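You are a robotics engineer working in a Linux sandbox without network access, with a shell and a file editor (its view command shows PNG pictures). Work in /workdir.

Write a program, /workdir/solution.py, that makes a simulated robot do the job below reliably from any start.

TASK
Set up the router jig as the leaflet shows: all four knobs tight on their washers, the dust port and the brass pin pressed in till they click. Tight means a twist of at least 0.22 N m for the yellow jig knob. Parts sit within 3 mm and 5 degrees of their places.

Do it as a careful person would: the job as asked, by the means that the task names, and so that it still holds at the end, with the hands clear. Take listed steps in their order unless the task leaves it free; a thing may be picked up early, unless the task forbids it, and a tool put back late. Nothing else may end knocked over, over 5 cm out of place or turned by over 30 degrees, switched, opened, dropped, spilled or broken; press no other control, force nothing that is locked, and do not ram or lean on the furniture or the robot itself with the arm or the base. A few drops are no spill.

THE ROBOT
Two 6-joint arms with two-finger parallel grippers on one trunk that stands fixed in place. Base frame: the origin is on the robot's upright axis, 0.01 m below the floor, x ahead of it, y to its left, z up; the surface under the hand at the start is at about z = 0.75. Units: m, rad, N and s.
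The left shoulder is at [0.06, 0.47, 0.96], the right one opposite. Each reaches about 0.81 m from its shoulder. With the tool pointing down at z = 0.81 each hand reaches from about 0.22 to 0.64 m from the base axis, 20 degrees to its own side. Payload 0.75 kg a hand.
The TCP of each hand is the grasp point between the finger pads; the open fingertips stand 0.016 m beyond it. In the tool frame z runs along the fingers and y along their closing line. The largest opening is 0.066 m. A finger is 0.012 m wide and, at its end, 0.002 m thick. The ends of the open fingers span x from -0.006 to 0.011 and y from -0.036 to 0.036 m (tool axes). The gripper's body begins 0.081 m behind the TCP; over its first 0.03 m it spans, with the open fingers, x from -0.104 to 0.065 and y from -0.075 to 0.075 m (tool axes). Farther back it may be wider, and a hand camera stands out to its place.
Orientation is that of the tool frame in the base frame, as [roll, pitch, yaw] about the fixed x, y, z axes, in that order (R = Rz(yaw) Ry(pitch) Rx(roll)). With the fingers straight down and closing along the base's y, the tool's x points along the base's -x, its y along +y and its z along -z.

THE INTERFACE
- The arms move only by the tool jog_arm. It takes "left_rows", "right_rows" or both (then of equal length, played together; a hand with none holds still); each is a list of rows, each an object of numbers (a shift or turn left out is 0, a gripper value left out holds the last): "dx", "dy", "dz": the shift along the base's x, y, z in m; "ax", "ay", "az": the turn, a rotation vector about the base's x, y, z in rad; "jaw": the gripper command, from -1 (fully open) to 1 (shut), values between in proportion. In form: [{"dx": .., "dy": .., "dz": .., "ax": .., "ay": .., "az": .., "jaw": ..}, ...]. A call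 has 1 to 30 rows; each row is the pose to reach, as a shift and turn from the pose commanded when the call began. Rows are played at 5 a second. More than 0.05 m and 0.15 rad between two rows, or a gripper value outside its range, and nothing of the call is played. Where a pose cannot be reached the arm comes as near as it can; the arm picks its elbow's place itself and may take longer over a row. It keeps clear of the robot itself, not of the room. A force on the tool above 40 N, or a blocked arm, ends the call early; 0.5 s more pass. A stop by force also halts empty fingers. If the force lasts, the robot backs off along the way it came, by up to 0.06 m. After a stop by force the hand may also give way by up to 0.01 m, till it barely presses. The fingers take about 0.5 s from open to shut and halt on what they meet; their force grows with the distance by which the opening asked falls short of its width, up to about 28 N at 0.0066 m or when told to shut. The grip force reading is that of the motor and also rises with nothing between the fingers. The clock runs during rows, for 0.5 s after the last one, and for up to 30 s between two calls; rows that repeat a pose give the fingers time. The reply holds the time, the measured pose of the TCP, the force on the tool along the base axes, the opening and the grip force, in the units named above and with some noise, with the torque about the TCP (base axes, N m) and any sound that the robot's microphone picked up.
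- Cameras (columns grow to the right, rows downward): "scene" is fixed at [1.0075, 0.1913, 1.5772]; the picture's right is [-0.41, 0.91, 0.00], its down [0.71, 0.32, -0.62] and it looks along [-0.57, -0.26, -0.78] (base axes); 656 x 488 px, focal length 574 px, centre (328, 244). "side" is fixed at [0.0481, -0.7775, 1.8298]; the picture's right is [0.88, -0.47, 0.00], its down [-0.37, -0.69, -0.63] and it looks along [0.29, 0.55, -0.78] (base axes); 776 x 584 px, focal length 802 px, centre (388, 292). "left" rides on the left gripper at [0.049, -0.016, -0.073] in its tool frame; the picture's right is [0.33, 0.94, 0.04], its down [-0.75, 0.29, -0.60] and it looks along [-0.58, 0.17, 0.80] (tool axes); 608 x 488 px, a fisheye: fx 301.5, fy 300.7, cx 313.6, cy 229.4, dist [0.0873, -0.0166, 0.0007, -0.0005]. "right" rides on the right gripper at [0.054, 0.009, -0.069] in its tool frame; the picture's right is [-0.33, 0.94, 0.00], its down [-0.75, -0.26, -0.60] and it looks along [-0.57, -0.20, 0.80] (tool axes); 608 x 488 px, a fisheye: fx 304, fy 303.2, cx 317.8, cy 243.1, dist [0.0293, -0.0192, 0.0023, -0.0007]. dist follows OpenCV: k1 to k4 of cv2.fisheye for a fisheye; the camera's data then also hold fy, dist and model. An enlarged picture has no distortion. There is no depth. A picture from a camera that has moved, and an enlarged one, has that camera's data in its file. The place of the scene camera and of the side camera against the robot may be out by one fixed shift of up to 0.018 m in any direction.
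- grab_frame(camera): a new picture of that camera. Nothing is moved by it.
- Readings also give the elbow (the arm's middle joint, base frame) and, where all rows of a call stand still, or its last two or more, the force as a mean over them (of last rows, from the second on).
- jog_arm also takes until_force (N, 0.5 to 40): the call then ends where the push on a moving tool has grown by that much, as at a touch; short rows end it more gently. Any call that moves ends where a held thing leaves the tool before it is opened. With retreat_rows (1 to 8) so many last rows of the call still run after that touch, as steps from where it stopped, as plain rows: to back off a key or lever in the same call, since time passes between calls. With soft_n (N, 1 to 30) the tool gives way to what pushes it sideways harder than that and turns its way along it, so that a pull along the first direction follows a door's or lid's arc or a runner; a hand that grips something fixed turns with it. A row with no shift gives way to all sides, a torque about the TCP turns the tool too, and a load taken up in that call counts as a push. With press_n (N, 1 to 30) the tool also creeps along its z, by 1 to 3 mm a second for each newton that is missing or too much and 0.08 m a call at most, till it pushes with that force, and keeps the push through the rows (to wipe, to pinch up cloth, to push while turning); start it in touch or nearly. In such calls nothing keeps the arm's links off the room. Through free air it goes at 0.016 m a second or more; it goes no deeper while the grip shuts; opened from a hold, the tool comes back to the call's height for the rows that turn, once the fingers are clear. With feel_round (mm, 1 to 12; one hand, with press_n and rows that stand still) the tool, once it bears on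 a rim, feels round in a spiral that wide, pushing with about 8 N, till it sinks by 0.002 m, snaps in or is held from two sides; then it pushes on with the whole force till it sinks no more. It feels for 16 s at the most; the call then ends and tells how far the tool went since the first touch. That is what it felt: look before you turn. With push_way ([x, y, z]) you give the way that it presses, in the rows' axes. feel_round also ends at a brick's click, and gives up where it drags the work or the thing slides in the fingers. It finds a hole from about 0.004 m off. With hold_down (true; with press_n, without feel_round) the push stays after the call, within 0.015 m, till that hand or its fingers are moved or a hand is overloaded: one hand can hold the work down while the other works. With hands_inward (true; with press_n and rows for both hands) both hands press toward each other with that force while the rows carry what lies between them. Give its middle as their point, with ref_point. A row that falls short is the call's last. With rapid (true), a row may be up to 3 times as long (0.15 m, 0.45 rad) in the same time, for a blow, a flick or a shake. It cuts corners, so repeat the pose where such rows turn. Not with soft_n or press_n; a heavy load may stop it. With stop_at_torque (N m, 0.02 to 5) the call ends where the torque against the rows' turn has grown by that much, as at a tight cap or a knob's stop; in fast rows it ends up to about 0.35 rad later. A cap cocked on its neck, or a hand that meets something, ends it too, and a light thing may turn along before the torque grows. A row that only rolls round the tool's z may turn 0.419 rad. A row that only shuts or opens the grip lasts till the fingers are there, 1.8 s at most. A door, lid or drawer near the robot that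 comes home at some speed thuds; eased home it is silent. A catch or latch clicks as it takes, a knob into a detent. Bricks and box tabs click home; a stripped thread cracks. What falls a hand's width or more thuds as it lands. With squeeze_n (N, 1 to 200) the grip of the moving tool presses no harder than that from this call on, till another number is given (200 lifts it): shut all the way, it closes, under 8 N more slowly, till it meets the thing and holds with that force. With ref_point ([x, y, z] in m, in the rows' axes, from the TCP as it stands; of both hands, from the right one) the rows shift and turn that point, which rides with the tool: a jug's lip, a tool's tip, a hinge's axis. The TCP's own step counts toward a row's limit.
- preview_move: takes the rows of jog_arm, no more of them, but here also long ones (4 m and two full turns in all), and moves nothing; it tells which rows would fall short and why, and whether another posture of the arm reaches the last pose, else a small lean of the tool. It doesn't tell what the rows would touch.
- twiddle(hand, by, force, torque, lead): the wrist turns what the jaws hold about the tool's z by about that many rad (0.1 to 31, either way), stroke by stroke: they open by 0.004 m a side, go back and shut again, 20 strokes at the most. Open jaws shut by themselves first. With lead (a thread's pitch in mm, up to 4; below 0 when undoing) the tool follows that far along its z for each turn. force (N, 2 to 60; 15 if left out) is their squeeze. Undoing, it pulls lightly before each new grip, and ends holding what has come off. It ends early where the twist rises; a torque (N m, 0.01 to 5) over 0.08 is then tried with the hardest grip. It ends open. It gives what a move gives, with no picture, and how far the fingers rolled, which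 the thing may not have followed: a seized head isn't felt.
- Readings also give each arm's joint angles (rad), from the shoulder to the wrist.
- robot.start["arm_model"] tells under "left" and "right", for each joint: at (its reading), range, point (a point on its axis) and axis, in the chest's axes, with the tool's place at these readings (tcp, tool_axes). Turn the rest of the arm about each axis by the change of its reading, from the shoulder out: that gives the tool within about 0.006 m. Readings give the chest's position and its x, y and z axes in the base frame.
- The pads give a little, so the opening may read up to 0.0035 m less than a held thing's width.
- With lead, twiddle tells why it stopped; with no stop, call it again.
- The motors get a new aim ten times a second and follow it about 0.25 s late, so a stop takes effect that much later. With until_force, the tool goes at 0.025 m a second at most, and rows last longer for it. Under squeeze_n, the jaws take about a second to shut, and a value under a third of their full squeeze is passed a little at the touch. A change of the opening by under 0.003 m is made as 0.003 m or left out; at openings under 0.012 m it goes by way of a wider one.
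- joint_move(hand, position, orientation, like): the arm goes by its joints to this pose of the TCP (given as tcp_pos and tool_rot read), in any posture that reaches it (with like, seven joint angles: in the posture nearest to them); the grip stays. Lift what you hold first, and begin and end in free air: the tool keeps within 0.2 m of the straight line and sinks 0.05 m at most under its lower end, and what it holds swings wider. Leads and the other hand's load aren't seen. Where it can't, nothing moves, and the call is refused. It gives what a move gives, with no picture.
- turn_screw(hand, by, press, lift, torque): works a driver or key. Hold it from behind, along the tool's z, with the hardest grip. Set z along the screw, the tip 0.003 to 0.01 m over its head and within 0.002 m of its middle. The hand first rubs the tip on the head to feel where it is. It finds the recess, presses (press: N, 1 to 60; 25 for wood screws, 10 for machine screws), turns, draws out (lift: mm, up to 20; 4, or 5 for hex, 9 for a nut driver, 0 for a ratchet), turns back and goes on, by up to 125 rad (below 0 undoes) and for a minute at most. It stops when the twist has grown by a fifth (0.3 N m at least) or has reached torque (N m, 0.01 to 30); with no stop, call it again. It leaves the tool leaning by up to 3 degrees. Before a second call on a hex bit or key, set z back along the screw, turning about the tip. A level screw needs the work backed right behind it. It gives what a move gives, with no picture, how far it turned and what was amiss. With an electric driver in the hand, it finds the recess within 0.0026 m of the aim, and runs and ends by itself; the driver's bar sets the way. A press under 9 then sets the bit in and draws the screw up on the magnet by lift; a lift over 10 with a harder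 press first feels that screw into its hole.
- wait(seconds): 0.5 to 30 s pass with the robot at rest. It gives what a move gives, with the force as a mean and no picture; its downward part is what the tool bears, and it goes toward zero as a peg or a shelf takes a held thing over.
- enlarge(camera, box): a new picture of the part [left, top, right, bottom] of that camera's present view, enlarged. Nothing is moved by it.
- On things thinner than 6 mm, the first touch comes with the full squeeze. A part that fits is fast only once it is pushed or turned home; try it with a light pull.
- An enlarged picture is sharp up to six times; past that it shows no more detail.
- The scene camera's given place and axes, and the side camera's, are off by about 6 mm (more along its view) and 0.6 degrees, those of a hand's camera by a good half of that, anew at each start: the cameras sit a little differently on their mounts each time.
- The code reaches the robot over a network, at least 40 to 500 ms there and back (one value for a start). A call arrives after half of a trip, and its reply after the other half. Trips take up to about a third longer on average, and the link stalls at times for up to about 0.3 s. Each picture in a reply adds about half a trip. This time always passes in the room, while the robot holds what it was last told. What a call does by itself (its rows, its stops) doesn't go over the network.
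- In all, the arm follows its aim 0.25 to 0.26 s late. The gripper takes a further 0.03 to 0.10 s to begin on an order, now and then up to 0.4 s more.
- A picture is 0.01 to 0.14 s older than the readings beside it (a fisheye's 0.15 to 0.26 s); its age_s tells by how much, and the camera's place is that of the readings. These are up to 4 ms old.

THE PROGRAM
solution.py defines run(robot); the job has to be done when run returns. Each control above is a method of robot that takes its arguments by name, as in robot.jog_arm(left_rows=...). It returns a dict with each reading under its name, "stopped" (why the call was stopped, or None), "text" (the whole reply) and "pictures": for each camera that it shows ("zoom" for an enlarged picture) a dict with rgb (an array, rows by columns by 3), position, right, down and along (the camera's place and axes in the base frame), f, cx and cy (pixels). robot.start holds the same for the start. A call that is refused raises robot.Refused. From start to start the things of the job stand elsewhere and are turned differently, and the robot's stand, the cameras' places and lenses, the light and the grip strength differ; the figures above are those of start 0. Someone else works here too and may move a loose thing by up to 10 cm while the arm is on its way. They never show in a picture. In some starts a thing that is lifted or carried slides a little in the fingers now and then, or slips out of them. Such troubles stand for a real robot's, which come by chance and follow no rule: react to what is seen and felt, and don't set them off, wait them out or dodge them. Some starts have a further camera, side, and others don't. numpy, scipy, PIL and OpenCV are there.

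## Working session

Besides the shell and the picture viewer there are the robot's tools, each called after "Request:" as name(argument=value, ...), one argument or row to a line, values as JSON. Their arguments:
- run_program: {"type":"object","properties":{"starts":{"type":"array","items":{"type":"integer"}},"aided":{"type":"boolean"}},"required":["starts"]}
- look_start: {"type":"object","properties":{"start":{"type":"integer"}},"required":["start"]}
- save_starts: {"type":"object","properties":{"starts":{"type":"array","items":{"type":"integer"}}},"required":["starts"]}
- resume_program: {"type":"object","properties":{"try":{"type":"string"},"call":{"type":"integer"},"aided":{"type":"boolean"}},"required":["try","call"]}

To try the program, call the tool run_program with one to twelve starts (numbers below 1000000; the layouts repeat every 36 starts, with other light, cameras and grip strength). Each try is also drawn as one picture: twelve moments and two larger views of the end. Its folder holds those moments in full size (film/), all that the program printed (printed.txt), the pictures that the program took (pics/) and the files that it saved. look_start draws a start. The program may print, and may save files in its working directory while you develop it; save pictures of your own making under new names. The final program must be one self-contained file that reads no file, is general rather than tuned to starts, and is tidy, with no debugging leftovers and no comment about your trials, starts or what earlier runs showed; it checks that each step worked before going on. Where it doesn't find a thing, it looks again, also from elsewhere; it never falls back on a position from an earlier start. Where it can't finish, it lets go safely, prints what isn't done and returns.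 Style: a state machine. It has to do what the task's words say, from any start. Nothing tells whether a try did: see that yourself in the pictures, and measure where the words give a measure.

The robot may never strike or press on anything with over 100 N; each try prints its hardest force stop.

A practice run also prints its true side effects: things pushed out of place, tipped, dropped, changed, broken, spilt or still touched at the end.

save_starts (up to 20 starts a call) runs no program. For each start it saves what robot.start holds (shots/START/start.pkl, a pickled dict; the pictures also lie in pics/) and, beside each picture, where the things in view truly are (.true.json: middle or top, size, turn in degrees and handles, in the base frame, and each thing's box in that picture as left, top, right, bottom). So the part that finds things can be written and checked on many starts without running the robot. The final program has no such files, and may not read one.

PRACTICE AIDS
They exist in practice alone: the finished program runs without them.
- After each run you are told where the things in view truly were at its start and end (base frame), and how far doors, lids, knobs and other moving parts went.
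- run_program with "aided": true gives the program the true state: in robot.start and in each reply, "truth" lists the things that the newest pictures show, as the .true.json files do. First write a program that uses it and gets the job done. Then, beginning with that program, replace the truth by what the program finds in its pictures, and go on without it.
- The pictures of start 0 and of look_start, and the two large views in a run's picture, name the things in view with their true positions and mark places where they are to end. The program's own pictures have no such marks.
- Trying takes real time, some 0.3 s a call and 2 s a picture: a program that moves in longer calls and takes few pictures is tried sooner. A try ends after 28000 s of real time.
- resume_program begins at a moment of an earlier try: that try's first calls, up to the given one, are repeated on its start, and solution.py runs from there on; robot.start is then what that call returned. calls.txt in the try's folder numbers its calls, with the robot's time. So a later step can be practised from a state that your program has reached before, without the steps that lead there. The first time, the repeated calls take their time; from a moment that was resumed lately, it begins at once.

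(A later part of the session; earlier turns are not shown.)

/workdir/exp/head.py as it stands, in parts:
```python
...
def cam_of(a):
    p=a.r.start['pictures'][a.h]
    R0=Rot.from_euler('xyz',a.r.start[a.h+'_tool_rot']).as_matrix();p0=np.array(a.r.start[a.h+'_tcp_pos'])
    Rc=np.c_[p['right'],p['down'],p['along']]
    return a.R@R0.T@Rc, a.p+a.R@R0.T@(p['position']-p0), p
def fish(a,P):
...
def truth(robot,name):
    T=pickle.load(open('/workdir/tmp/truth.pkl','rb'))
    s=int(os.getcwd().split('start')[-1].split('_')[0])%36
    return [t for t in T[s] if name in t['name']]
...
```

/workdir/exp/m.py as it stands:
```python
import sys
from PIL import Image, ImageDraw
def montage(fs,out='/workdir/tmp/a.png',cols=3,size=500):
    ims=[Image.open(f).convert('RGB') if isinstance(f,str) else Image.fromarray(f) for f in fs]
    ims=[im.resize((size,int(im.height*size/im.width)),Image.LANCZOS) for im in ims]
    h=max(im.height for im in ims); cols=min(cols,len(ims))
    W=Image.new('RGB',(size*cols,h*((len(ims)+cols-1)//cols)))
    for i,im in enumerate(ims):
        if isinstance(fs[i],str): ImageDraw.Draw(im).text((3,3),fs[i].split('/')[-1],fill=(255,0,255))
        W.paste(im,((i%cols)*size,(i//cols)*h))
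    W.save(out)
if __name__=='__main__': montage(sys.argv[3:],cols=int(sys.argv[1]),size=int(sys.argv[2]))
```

View /workdir/tmp/a.png

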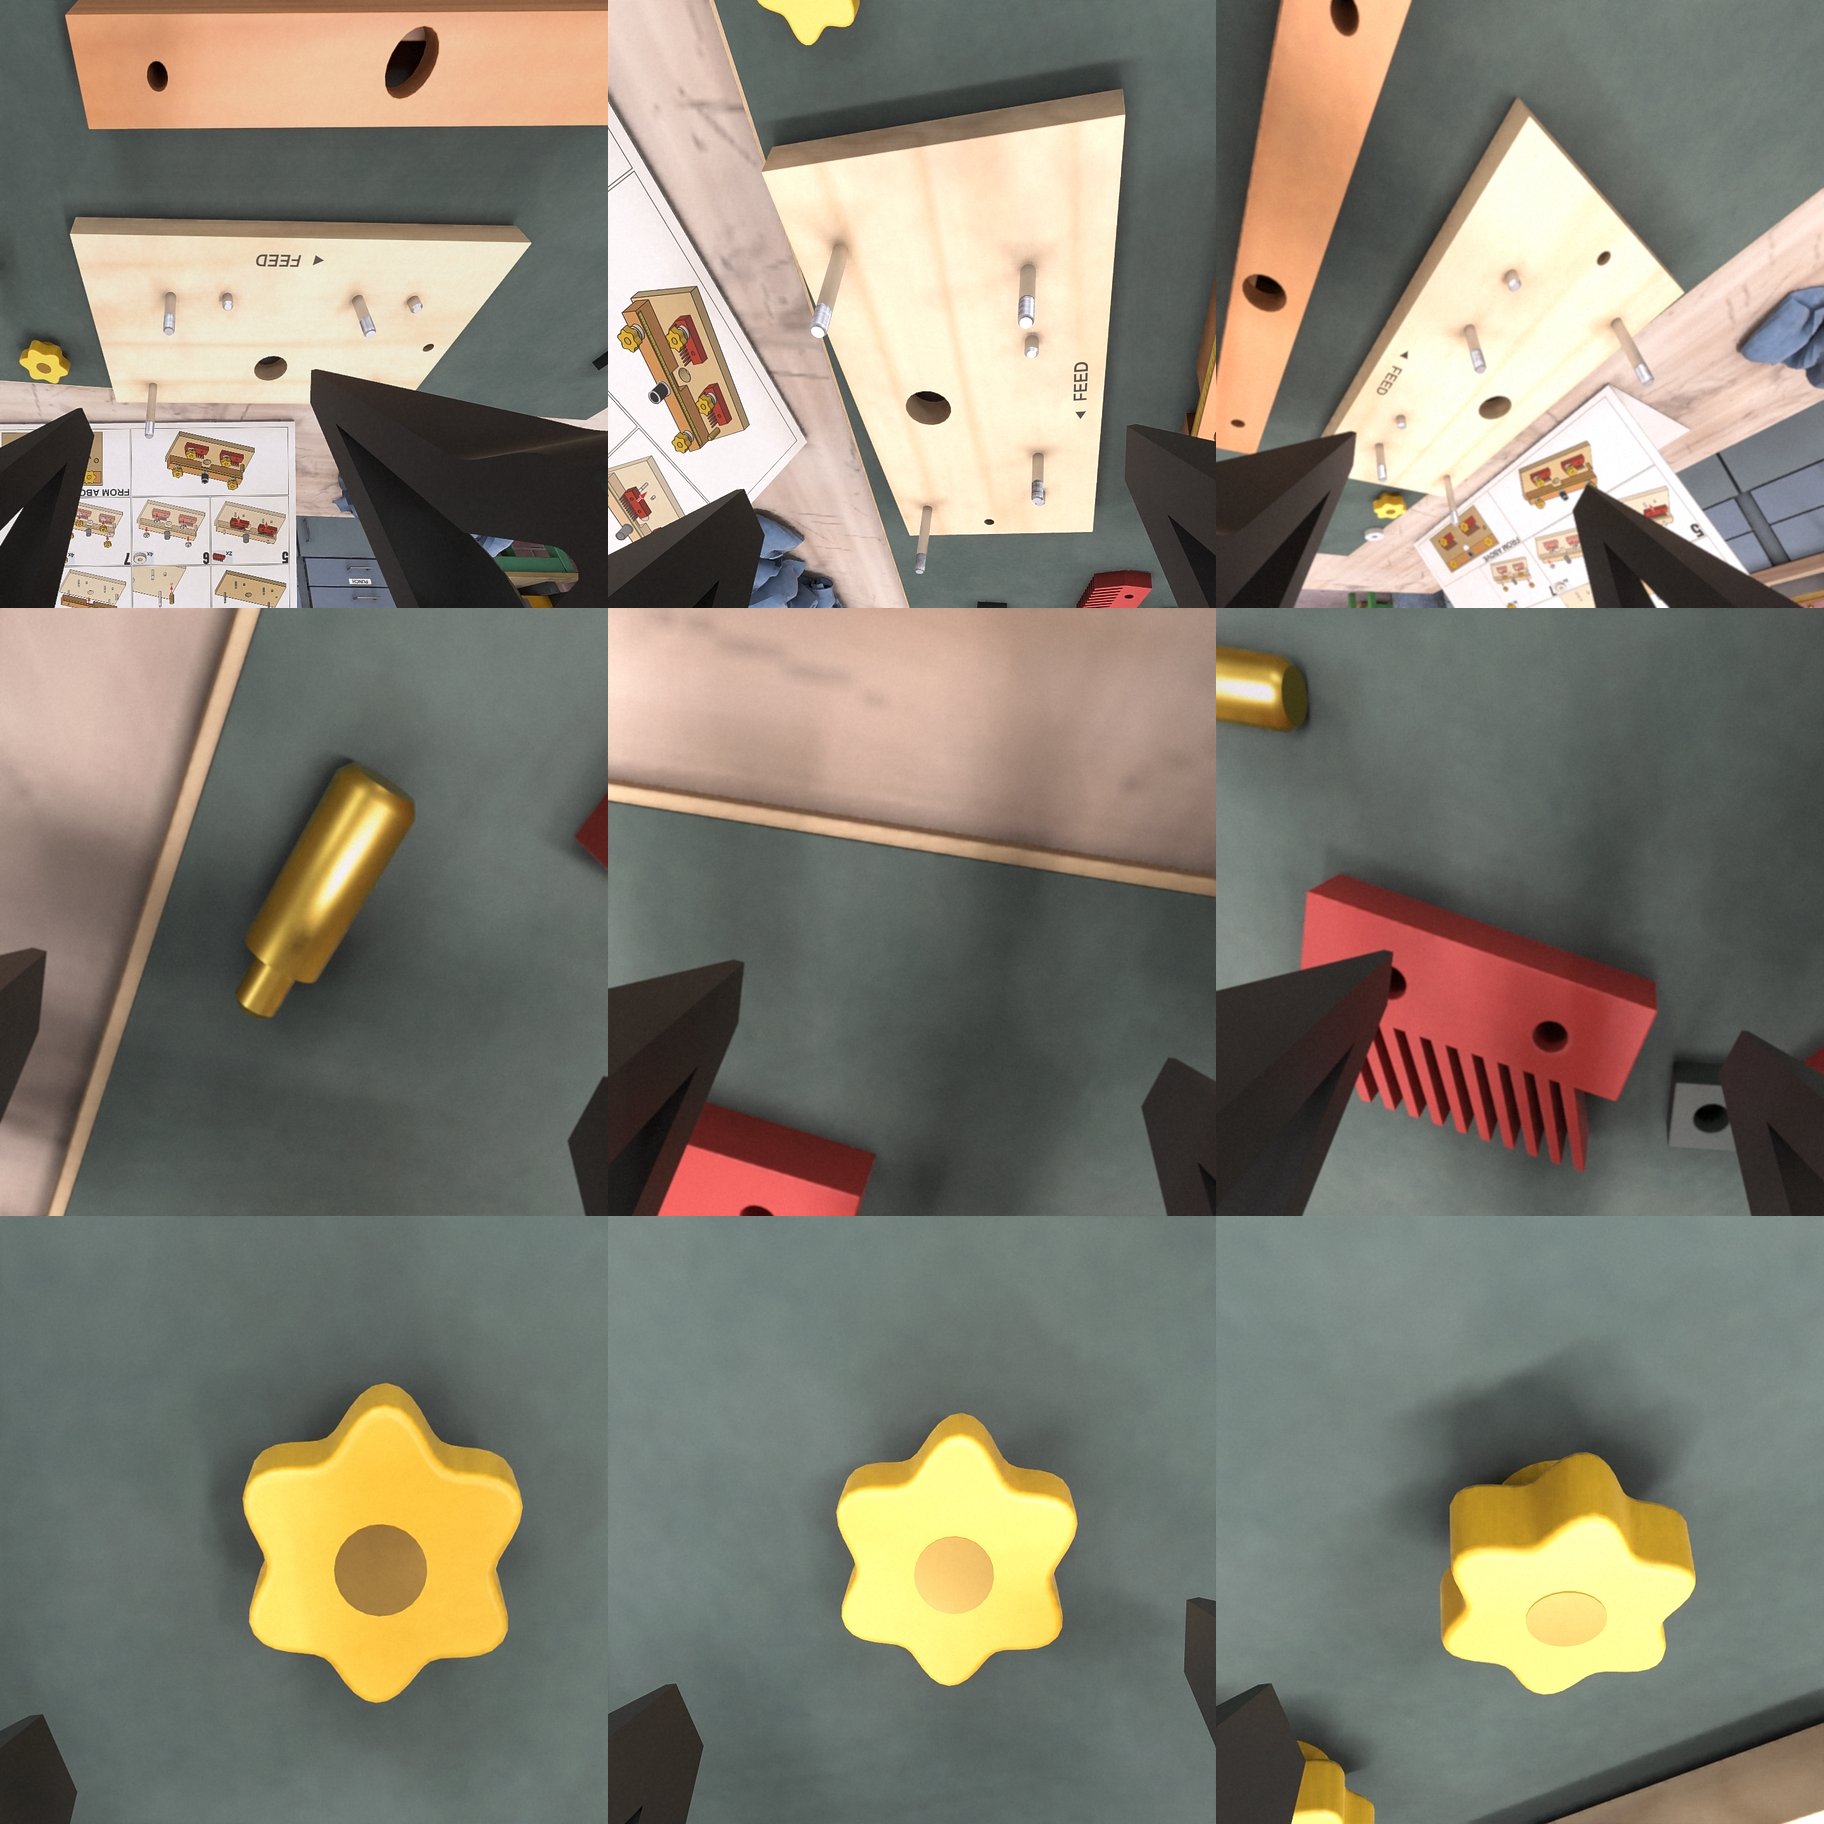

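```bash
cd /workdir; cat > src/a_geom.py <<'E'
"""Sets up the router jig: pin, fence, dust port, combs, washers and knobs."""

import itertools
from dataclasses import dataclass, field

import cv2
import numpy as np
from scipy.optimize import least_squares
from scipy.spatial import ConvexHull
from scipy.spatial.transform import Rotation

MM = 1e-3
DEG = np.pi / 180
EX, EY, EZ = np.eye(3)


# ---------------------------------------------------------------- geometry

def norm(v):
    return float(np.linalg.norm(v))


def unit(v):
    return np.asarray(v, float) / (np.linalg.norm(v, axis=-1, keepdims=True) + 1e-12)


def wrap(angle, period=2 * np.pi):
    return (angle + period / 2) % period - period / 2


def rot(vector):
    return cv2.Rodrigues(np.array(vector, float))[0]


def rotvec(matrix):
    return Rotation.from_matrix(matrix[:3, :3]).as_rotvec()


def rot_between(a, b):
    """The smallest rotation that takes direction a to direction b."""
    axis = np.cross(a, b)
    if norm(axis) < 1e-9:
        axis = np.cross(a, [0.6, 0.64, 0.48]) * 1e-9
    return rot(unit(axis) * angle_between(a, b))


def angle_between(a, b):
    return float(np.arctan2(norm(np.cross(a, b)), np.dot(a, b)))


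def heading(vector):
    return float(np.arctan2(vector[1], vector[0]))


def level(angle):
    return np.array([np.cos(angle), np.sin(angle), 0.0])


def pose(position=(0, 0, 0), rotation=None):
    T = np.eye(4)
    T[:3, 3] = position
    if rotation is not None:
        T[:3, :3] = rotation
    return T


def flat(position, yaw=0.0):
    return pose(position, rot(EZ * yaw))


def inv(T):
    return pose(-T[:3, :3].T @ T[:3, 3], T[:3, :3].T)


def apply(T, points):
    return np.asarray(points, float) @ T[:3, :3].T + T[:3, 3]


def shifted(T, shift):
    return pose(T[:3, 3] + shift, T[:3, :3])


def turned(T, rotation, about):
    return pose(about + rotation @ (T[:3, 3] - about), rotation @ T[:3, :3])


def moved(T, step):
    """T after a step: a shift of its origin and a turn about that origin."""
    return pose(T[:3, 3] + step[:3], rot(step[3:]) @ T[:3, :3])


def step_between(A, B):
    return np.r_[B[:3, 3] - A[:3, 3], rotvec(B[:3, :3] @ A[:3, :3].T)]


def blend(A, B, share):
    return moved(A, step_between(A, B) * share)


def tilt_of(T):
    return angle_between(T[:3, 2], EZ)

E
cat > src/b_shapes.py <<'E'

# ---------------------------------------------------------------- shapes

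class Solids:
    """Convex bodies as stacked half spaces, for sight and clearance tests."""

    def __init__(self, planes=()):
        self.planes = list(planes)

    @classmethod
    def around(cls, *clouds):
        return cls(np.unique(ConvexHull(c).equations.round(7), axis=0) for c in clouds)

    def at(self, T, grow=0.0):
        placed = []
        for p in self.planes:
            n = p[:, :3] @ T[:3, :3].T
            placed.append(np.c_[n, p[:, 3] - n @ T[:3, 3] - grow])
        return Solids(placed)

    def __add__(self, other):
        return Solids(self.planes + other.planes)

    def hide(self, eye, points):
        """Which of the points the bodies hide from the eye."""
        hidden = np.zeros(len(points), bool)
        for p in self.planes:
            start = p[:, :3] @ eye + p[:, 3]
            rate = (points - eye) @ p[:, :3].T
            t = -start / np.where(np.abs(rate) < 1e-12, 1e-12, rate)
            enter = np.where(rate < 0, t, 0).max(1)
            leave = np.where(rate >= 0, t, 1).min(1)
            hidden |= enter < np.minimum(leave, 1)
        return hidden

    def gap(self, points):
        """A lower bound of each point's distance to the bodies; negative inside."""
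        gaps = [(points @ p[:, :3].T + p[:, 3]).max(1) for p in self.planes]
        return np.min(gaps, axis=0) if gaps else np.ones(len(points))


def circle(radius, centre=(0, 0), sides=40):
    a = np.arange(sides) * 2 * np.pi / sides
    return np.c_[np.cos(a), np.sin(a)] * radius + centre


def rectangle(x0, x1, y0, y1):
    return np.array([[x0, y0], [x1, y0], [x1, y1], [x0, y1]], float)


def ring(outline, z):
    return np.c_[outline, np.full(len(outline), z)]


class Shape:
    """The edges and the bulk of a part in its own frame, given in millimetres."""

    def __init__(self, scale):
        self.unit = scale * MM
        self.edges = np.zeros((0, 15))
        self.solids = Solids()
        self.corners = np.zeros((0, 3))

    def _add(self, a, b, n1, n2, sharp, weight):
        columns = [a * self.unit, b * self.unit, n1, n2] + [
            np.broadcast_to(v, len(a))[:, None] for v in (sharp, weight, len(self.edges))]
        self.edges = np.r_[self.edges, np.hstack(columns)]

    def loft(self, rings, crisp, weight=1.0):
        """A skin over rings; crisp tells which rings show as lines even off the silhouette."""
        rings = np.array(rings, float)
        nxt = np.roll(rings, -1, axis=1)
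        sides = unit(np.cross((nxt - rings)[:-1] + (nxt - rings)[1:], rings[1:] - rings[:-1]))
        cap = np.tile(EZ, (1, rings.shape[1], 1))
        faces = np.concatenate([-cap, sides, cap])
        for k in range(len(rings)):
            if crisp[k] is not None:
                self._add(rings[k], nxt[k], faces[k], faces[k + 1], crisp[k], weight)
        for k, side in enumerate(sides):
            before = np.roll(side, 1, axis=0)
            self._add(rings[k], rings[k + 1], before, side, 0, weight)
        return self

    def bulk(self, *rings):
        cloud = np.concatenate(rings) * self.unit
        self.solids = self.solids + Solids.around(cloud)
        self.corners = np.r_[self.corners, cloud]
        return self

    def block(self, outline, z0, z1, weight=1.0, crisp=(1, 1)):
        rings = ring(outline, z0), ring(outline, z1)
        return self.loft(rings, crisp, weight).bulk(*rings)

    def lathe(self, profile, centre=(0, 0), weight=1.0):
        """A convex turned body; profile lists (radius, height, crisp) from below."""
        self.loft([ring(circle(r, centre), z) for r, z, _ in profile], [c for *_, c in profile], weight)
        return self.bulk(*[ring(circle(r, centre, 12), z) for r, z, _ in profile])

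    def line(self, points, facing, weight=1.0, closed=True):
        """A line that is drawn on a face, such as the rim of a hole."""
        a, b = np.array(points, float), np.roll(points, -1, axis=0)
        if not closed:
            a, b = a[:-1], b[:-1]
        normal = np.tile(facing, (len(a), 1))
        self._add(a, b, normal, normal, 1, weight)
        return self

    def outline(self, T, view, spacing):
        """Evenly spaced points on the edges that face the view, with directions and weights."""
        eye = apply(inv(T), view.eye)
        a, b, n1, n2 = (self.edges[:, k:k + 3] for k in (0, 3, 6, 9))
        sight = unit(eye - (a + b) / 2)
        c1, c2 = (n1 * sight).sum(1), (n2 * sight).sum(1)
        front, back = np.maximum(c1, c2), np.minimum(c1, c2)
        silhouette = (front > 0) & (back <= 0)
        shown = silhouette | ((self.edges[:, 12] > 0) & (back > 0.05))
        a, b, sight = a[shown], b[shown], sight[shown]
        distance = np.linalg.norm(eye - (a + b) / 2, axis=1)
        length = np.linalg.norm(np.cross(b - a, sight), axis=1) / distance * view.f
        total = np.r_[0, np.cumsum(length)]
        marks = np.arange(spacing / 2, total[-1], max(spacing, total[-1] / 4000))
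        k = np.searchsorted(total, marks, side="right") - 1
        points = a[k] + (b - a)[k] * ((marks - total[k]) / length[k])[:, None]
        keep = view.inside(apply(T, points))
        keep[keep] = ~self.solids.at(np.eye(4), -0.15 * MM).hide(eye, points[keep])
        weight = self.edges[shown, 13] * np.where(silhouette[shown], 1, self.edges[shown, 12])
        return points[keep], unit(b - a)[k][keep], weight[k][keep]

E
cat > src/d_vision.py <<'E'

# ---------------------------------------------------------------- fitting shapes to pictures

class View:
    """A picture without distortion and the pose of its camera."""

    def __init__(self, picture, T, cover=None):
        self.rgb = picture["rgb"]
        self.f, self.centre = picture["f"], np.array([picture["cx"], picture["cy"]]) - 0.5
        self.T = T
        self.cover = cover or Solids()
        self.tone = np.log(self.rgb.astype(np.float32) + 40)
        self.smoothed = {}

    @property
    def eye(self):
        return self.T[:3, 3]

    def smooth(self, sigma):
        if sigma not in self.smoothed:
            self.smoothed[sigma] = cv2.GaussianBlur(self.tone, (0, 0), sigma)
        return self.smoothed[sigma]

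    def project(self, points):
        c = (points - self.eye) @ self.T[:3, :3]
        return c[..., :2] / np.maximum(c[..., 2:], 1e-4) * self.f + self.centre

    def rays(self, pixels):
        xy = (np.asarray(pixels, float) - self.centre) / self.f
        return unit(np.concatenate([xy, np.ones_like(xy[..., :1])], -1) @ self.T[:3, :3].T)

    def inside(self, points, border=4):
        u = self.project(points)
        return ((u > border) & (u < np.array(self.rgb.shape[1::-1]) - 1 - border)).all(-1)

    def sees(self, points):
        return self.inside(points) & ~self.cover.hide(self.eye, points)

    def colours(self, points):
        return sample(self.rgb, self.project(points)[None])[0].astype(float)

    def normals(self, points, directions):
        along = unit(self.project(points + directions * 1e-4) - self.project(points))
        return np.c_[-along[:, 1], along[:, 0]]

    def slopes(self, points, normals, origin):
        """How the points move along their normals (pixels) with a step of their body."""
        c = (points - self.eye) @ self.T[:3, :3]
        g = np.c_[normals, -(normals * c[:, :2]).sum(1) / c[:, 2]] * (self.f / c[:, 2:])
        g = g @ self.T[:3, :3].T
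        return np.c_[g, np.cross(points - origin, g)]


def sample(image, pixels):
    pixels = pixels.astype(np.float32)
    return cv2.remap(image, pixels[..., 0], pixels[..., 1], cv2.INTER_LINEAR, borderMode=cv2.BORDER_REPLICATE)


def contrast_across(view, pixels, normals, reach, sigma):
    """The contrast across each edge point for offsets from -reach to reach along its normal."""
    offsets = np.arange(-reach - 1, reach + 2)
    lines = pixels[:, None] + normals[:, None] * offsets[:, None]
    sideways = (np.c_[normals[:, 1], -normals[:, 0]] * 1.5 * sigma)[:, None]
    left, middle, right = (sample(view.smooth(sigma), lines + k * sideways) for k in (-1, 0, 1))
    mean = (left + middle + right) / 3
    across = np.linalg.norm(mean[:, 2:] - mean[:, :-2], axis=2) / 2
    along = np.linalg.norm(left - right, axis=2)[:, 1:-1] / (3 * sigma)
    return np.maximum(across - 0.7 * along, 0) * sigma


def edges_near(view, pixels, normals, reach, sigma, count=4):
    """The offsets and the strengths (0 to 1) of the clearest edges along each normal."""
    c = contrast_across(view, pixels, normals, reach + 1, sigma)
    before, here, after = c[:, :-2], c[:, 1:-1], c[:, 2:]
    peaks = np.where((here >= before) & (here > after) & (here > 0.008), here, 0)
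    k = np.argsort(-peaks, axis=1)[:, :count]
    before, here, after, peaks = (np.take_along_axis(v, k, 1) for v in (before, here, after, peaks))
    offsets = k - reach + np.clip(0.5 * (before - after) / (before - 2 * here + after - 1e-9), -0.5, 0.5)
    return offsets, peaks ** 2 / (peaks ** 2 + 0.025 ** 2)


@dataclass
class Fit:
    T: np.ndarray
    support: float = 0.0
    points: int = 0
    information: np.ndarray = field(default_factory=lambda: np.zeros((6, 6)))


def doubt(shift, turn):
    """The information matrix of a pose that is known within these spreads."""
    return np.diag(1 / np.r_[np.broadcast_to(shift, 3), np.broadcast_to(turn, 3)] ** 2)


def visible_outline(shape, T, view, spacing, hiding=None):
    points, directions, weights = shape.outline(T, view, spacing)
    cover = view.cover + hiding if hiding else view.cover
    keep = ~cover.hide(view.eye, apply(T, points))
    return points[keep], directions[keep], weights[keep]


def refine(shape, T, views, prior, reach=12, hiding=None, anchor=None):
    """The pose near T at which the shape's edges lie best on the edges in the views."""
    anchor = T if anchor is None else anchor
    fit = Fit(T)
    stages = [r for r in (32, 20, 12, 7, 4, 3) if r <= reach]
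    for reach in stages:
        sigma = 2.0 if reach > 12 else 1.0
        found = []
        for view in views:
            points, directions, weights = visible_outline(shape, T, view, 4 if reach < 7 else 6, hiding)
            if len(points) >= 5:
                world = apply(T, points)
                pixels, normals = view.project(world), view.normals(world, directions @ T[:3, :3].T)
                found.append((view, points, weights, pixels, normals, *edges_near(view, pixels, normals, reach, sigma)))
        if not found:
            return Fit(T)
        for width in reach * np.array([0.7, 0.55, 0.45, 0.35, 0.3]):
            H, g, agreeing, total = np.zeros((6, 6)), np.zeros(6), 0.0, 0.0
            for view, points, weights, pixels, normals, offsets, strengths in found:
                world = apply(T, points)
                misses = offsets - ((view.project(world) - pixels) * normals).sum(1)[:, None]
                votes = strengths * np.exp(-0.5 * (misses / width) ** 2)
                rows, best = np.arange(len(points)), votes.argmax(1)
                w = votes[rows, best] * weights * min(1.0, 60 / len(points)) / width ** 2
                J = view.slopes(world, normals, T[:3, 3])
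                H += J.T @ (J * w[:, None])
                g += J.T @ (w * misses[rows, best])
                agreeing += ((strengths * np.exp(-0.5 * (misses / 1.5) ** 2)).max(1) * weights).sum()
                total += weights.sum()
            T = moved(T, np.linalg.solve(H + prior, g + prior @ step_between(T, anchor)))
        fit = Fit(T, agreeing / total, int(total), H)
    return fit


def best_shifts(shape, T, view, radius, hiding=None, count=3):
    """Poses like T, shifted across the line of sight by up to radius to where the edges match best."""
    points, directions, weights = visible_outline(shape, T, view, 7, hiding)
    if len(points) < 5:
        return []
    world = apply(T, points)
    pixels, normals = view.project(world), view.normals(world, directions @ T[:3, :3].T)
    middle = world.mean(0)
    sight = unit(middle - view.eye)
    axes = np.array([unit(np.cross(sight, view.T[:3, 1]))])
    axes = np.r_[axes, np.cross(sight, axes)]
    slopes = view.slopes(world, normals, middle)[:, :3] @ axes.T
    per_metre = np.median(np.linalg.norm(slopes, axis=1))
    ticks = np.linspace(-radius, radius, int(np.clip(radius * per_metre / 2.5, 3, 30)) * 2 + 1)
    grid = np.stack(np.meshgrid(ticks, ticks), -1).reshape(-1, 2)
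    width = max(2.0, (ticks[1] - ticks[0]) * per_metre * 0.7)
    shrink = 2 ** int(np.log2(width / 1.2))
    field_ = oriented_edges(view, shrink)
    angles = np.round(np.arctan2(normals[:, 1], normals[:, 0]) / np.pi * len(field_)).astype(int) % len(field_)
    spots = np.round((view.project(world[None] + (grid @ axes)[:, None]) + 0.5) / shrink - 0.5).astype(int)
    spots = np.clip(spots, 0, np.array(field_.shape[:0:-1]) - 1)
    scores = (field_[angles, spots[..., 1], spots[..., 0]] @ weights).reshape(len(ticks), -1).astype(np.float32)
    peaks = np.where(scores >= cv2.dilate(scores, np.ones((5, 5))), scores, 0).ravel()
    return [(peaks[k] / weights.sum(), shifted(T, grid[k] @ axes)) for k in np.argsort(-peaks)[:count] if peaks[k] > 0]


def oriented_edges(view, shrink, ways=12):
    """For each direction of an edge's normal, how clearly such an edge runs near each pixel."""
    if ("edges", shrink) not in view.smoothed:
        image = cv2.resize(view.smooth(1.0), None, fx=1 / shrink, fy=1 / shrink, interpolation=cv2.INTER_AREA)
        gx, gy = (cv2.Sobel(image, cv2.CV_32F, *d) / 8 for d in ((1, 0), (0, 1)))
        xx, yy, xy = (gx * gx).sum(2), (gy * gy).sum(2), (gx * gy).sum(2)
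        power, way = np.hypot(xx - yy, 2 * xy), np.arctan2(2 * xy, xx - yy) / 2
        strength = power / (power + 0.04 ** 2)
        view.smoothed["edges", shrink] = np.array([
            cv2.GaussianBlur(strength * np.cos(way - k * np.pi / ways).astype(np.float32) ** 16, (0, 0), 0.8)
            for k in range(ways)])
    return view.smoothed["edges", shrink]


def locate(shape, guesses, view, prior, radius, hiding=None, tries=3):
    """The best fit of the shape within radius of any of the guessed poses."""
    starts = [s for T in guesses for s in best_shifts(shape, T, view, radius, hiding)]
    starts.sort(key=lambda s: -s[0])
    fits = [refine(shape, T, [view], prior, 20, hiding) for _, T in starts[:tries]]
    return max(fits, key=lambda fit: fit.support, default=Fit(guesses[0]))

E
cat > exp/dev.py <<'E'
import glob,pickle,sys,time
for _f in sorted(glob.glob('/workdir/src/*.py')): exec(compile(open(_f).read(),_f,'exec'),globals())
sys.path.insert(0,'/workdir/exp')
from m import montage
np.set_printoptions(suppress=True,precision=2,linewidth=170)
TRUTH=pickle.load(open('/workdir/tmp/truth.pkl','rb'))
def tr(s,name): return [t for t in TRUTH[s%36] if name in t['name']]
def camT(p):
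    u,_,vt=np.linalg.svd(np.c_[p['right'],p['down'],p['along']]); return pose(p['position'],u@vt)
def draw(view,items,img=None):
    img=view.rgb.copy() if img is None else img
    for it in items:
        sh,T=it[:2]; col=it[2] if len(it)>2 else (255,0,255)
        pts,_,_=visible_outline(sh,T,view,5)
        for u in view.project(apply(T,pts)): cv2.circle(img,(int(u[0]*16),int(u[1]*16)),16,col,-1,cv2.LINE_AA,4)
    return img
def bundle(make,P,free,obs,iters=3,prior=None,verbose=True):
    "obs: list of [view,T,(hiding)]; P: dict of params; refines P[free] and poses, via edge offsets"
    for it in range(iters):
        sh=make(P); k=len(free); S=np.eye(k)*4; b=np.zeros(k); rms=[]
        alt=[]
        for n in free:
            Q=dict(P);Q[n]+=0.02; alt.append(make(Q))
        for o in obs:
            v=o[0]; f=refine(sh,o[1],[v],doubt(.02,.2),7,hiding=o[2] if len(o)>2 else None); o[1]=T=f.T
            pts,d,w=visible_outline(sh,T,v,3,o[2] if len(o)>2 else None)
            # edge index of each point
            a,bb=sh.edges[:,:3],sh.edges[:,3:6]; ab=bb-a
            t=np.clip(((pts[:,None]-a)*ab).sum(2)/((ab*ab).sum(1)+1e-18),0,1); e=np.linalg.norm(pts[:,None]-a-t[...,None]*ab,axis=2).argmin(1); t=t[np.arange(len(e)),e]
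            W=apply(T,pts);px=v.project(W);nn=v.normals(W,d@T[:3,:3].T)
            off,st=edges_near(v,px,nn,6,1.0); wd=2.5 if it<iters-2 else 1.2
            vo=st*np.exp(-.5*(off/wd)**2); j=vo.argmax(1); r=off[np.arange(len(j)),j]; w=vo.max(1)*w
            J=v.slopes(W,nn,T[:3,3])
            Jp=np.array([((v.project(apply(T,s2.edges[e,:3]*(1-t[:,None])+s2.edges[e,3:6]*t[:,None]))-px)*nn).sum(1)/0.02 for s2 in alt]).T
            A=J.T@(J*w[:,None])+doubt(.05,.5);B=J.T@(Jp*w[:,None]);C=Jp.T@(Jp*w[:,None])
            Ai=np.linalg.inv(A); S+=C-B.T@Ai@B; b+=Jp.T@(w*r)-B.T@Ai@(J.T@(w*r)); rms.append((np.sqrt((w*r*r).sum()/w.sum()),f.support))
        dp=np.linalg.solve(S,b)
        for n,x in zip(free,dp): P[n]+=x
    if verbose: print(np.mean(rms,0),' '.join(f"{n}={P[n]:.2f}({s:.2f})" for n,s in zip(free,np.sqrt(np.diag(np.linalg.inv(S))))))
    return P
E
cat > exp/fitbase.py <<'E'
exec(open('/workdir/exp/dev.py').read())
P0=dict(W=80,H=22,hx=0,hy=30,hr=15,px=-132,py=4,pr=4.5,fx=111,fy=54,fh=65,c1=89.5,c2=-51.5,cy=-39.3,ch=39,dd=42,dh=10,sr=4,ch1=1,dr=4)
def mk(P,s=1):
    sh=Shape(s).block(rectangle(-150,150,-P['W'],P['W']),-P['H'],0)
    sh.line(ring(circle(P['hr'],(P['hx'],P['hy'])),0),EZ).line(ring(circle(P['pr'],(P['px'],P['py'])),0),EZ)
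    r=P['sr']
    for c,h,r in (((P['fx'],P['fy']),P['fh'],r),((-P['fx'],P['fy']),P['fh'],r),((P['c1'],P['cy']),P['ch'],r),((P['c2'],P['cy']),P['ch'],r),((P['c1']-P['dd'],P['cy']),P['dh'],P['dr']),((P['c2']-P['dd'],P['cy']),P['dh'],P['dr'])):
        sh.lathe([(r,0,None),(r,h-P['ch1'],0),(r-P['ch1'],h,0)],c)
    return sh
out={}
for s in (0,11):
    L=pickle.load(open(f'runs/005_start{s}/log.pkl','rb')); b=tr(s,'base')[0]; sc=b['size'][0]/.3
    T0=flat([*b['centre'][:2],b['foot_top_z'][0]+.022*sc],b['yaw']*DEG)
    P=dict(P0); obs=[];ims=[];t=time.time()
    for l in L[:32]:
        v=View(l['pic'],camT(l['pic'])); f=locate(mk(P,sc),[T0],v,doubt(.02,.1),.03); f=refine(mk(P,sc),f.T,[v],doubt(.02,.1),20)
        print(round(f.support,2),end=' '); obs.append([v,f.T]); ims.append(draw(v,[(mk(P,sc),f.T)]))
    print(time.time()-t)
    montage(ims,cols=8,size=240,out=f'tmp/a{s}.png')
    good=[o for o in obs if refine(mk(P,sc),o[1],[o[0]],doubt(.02,.1),4).support>.35]
    bundle(lambda P:mk(P,sc),P,list(P),good,6)
    out[s]=[(L[i],refine(mk(P,sc),o[1],[o[0]],doubt(.02,.1),12),T0) for i,o in enumerate(obs)]
    print([round(o[1].support,2) for o in out[s]])
pickle.dump({s:[({k:v for k,v in l.items() if k!='pic'},camT(l['pic']),f.T,f.support,f.information,T0) for l,f,T0 in o] for s,o in out.items()},open('tmp/basefits.pkl','wb'))
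E
python3 exp/fitbase.py
```

```text
0.86 0.73 0.81 0.84 0.85 0.83 0.85 0.85 0.87 0.81 0.85 0.82 0.79 0.76 0.85 0.7 0.71 0.67 0.69 0.67 0.83 0.65 0.81 0.76 0.73 0.73 0.83 0.78 0.82 0.78 0.8 0.8 15.96558666229248
[0.27 0.87] W=79.95(0.02) H=21.17(0.04) hx=-0.06(0.04) hy=32.04(0.04) hr=14.62(0.03) px=-131.96(0.05) py=5.97(0.06) pr=3.88(0.04) fx=109.92(0.03) fy=55.06(0.03) fh=61.39(0.23) c1=87.94(0.05) c2=-51.97(0.05) cy=-37.95(0.03) ch=39.57(0.25) dd=41.91(0.07) dh=11.23(0.26) sr=3.96(0.01) ch1=1.79(0.24) dr=4.18(0.04)
[np.float64(0.93), np.float64(0.81), np.float64(0.92), np.float64(0.93), np.float64(0.93), np.float64(0.93), np.float64(0.93), np.float64(0.94), np.float64(0.92), np.float64(0.87), np.float64(0.9), np.float64(0.89), np.float64(0.88), np.float64(0.88), np.float64(0.92), np.float64(0.79), np.float64(0.77), np.float64(0.74), np.float64(0.79), np.float64(0.77), np.float64(0.93), np.float64(0.73), np.float64(0.89), np.float64(0.88), np.float64(0.86), np.float64(0.82), np.float64(0.92), np.float64(0.85), np.float64(0.91), np.float64(0.81), np.float64(0.89), np.float64(0.92)]
0.8 0.78 0.77 0.83 0.83 0.85 0.82 0.86 0.82 0.79 0.79 0.83 0.85 0.69 0.84 0.75 0.81 0.79 0.63 0.69 0.74 0.81 0.8 0.61 0.82 0.77 0.5 0.74 0.8 0.81 0.81 0.78 15.787128686904907
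[0.28 0.84] W=79.98(0.02) H=21.27(0.05) hx=-0.10(0.05) hy=32.07(0.04) hr=14.66(0.03) px=-131.98(0.06) py=5.98(0.06) pr=3.87(0.04) fx=110.01(0.03) fy=55.05(0.04) fh=61.46(0.24) c1=87.92(0.06) c2=-52.11(0.06) cy=-37.91(0.03) ch=39.64(0.25) dd=42.08(0.07) dh=11.14(0.27) sr=3.96(0.01) ch1=1.71(0.24) dr=4.17(0.04)
[np.float64(0.87), np.float64(0.84), np.float64(0.88), np.float64(0.91), np.float64(0.9), np.float64(0.94), np.float64(0.91), np.float64(0.93), np.float64(0.88), np.float64(0.85), np.float64(0.84), np.float64(0.89), np.float64(0.93), np.float64(0.78), np.float64(0.9), np.float64(0.82), np.float64(0.87), np.float64(0.86), np.float64(0.66), np.float64(0.79), np.float64(0.79), np.float64(0.89), np.float64(0.89), np.float64(0.68), np.float64(0.88), np.float64(0.85), np.float64(0.5), np.float64(0.79), np.float64(0.89), np.float64(0.85), np.float64(0.9), np.float64(0.84)]
```

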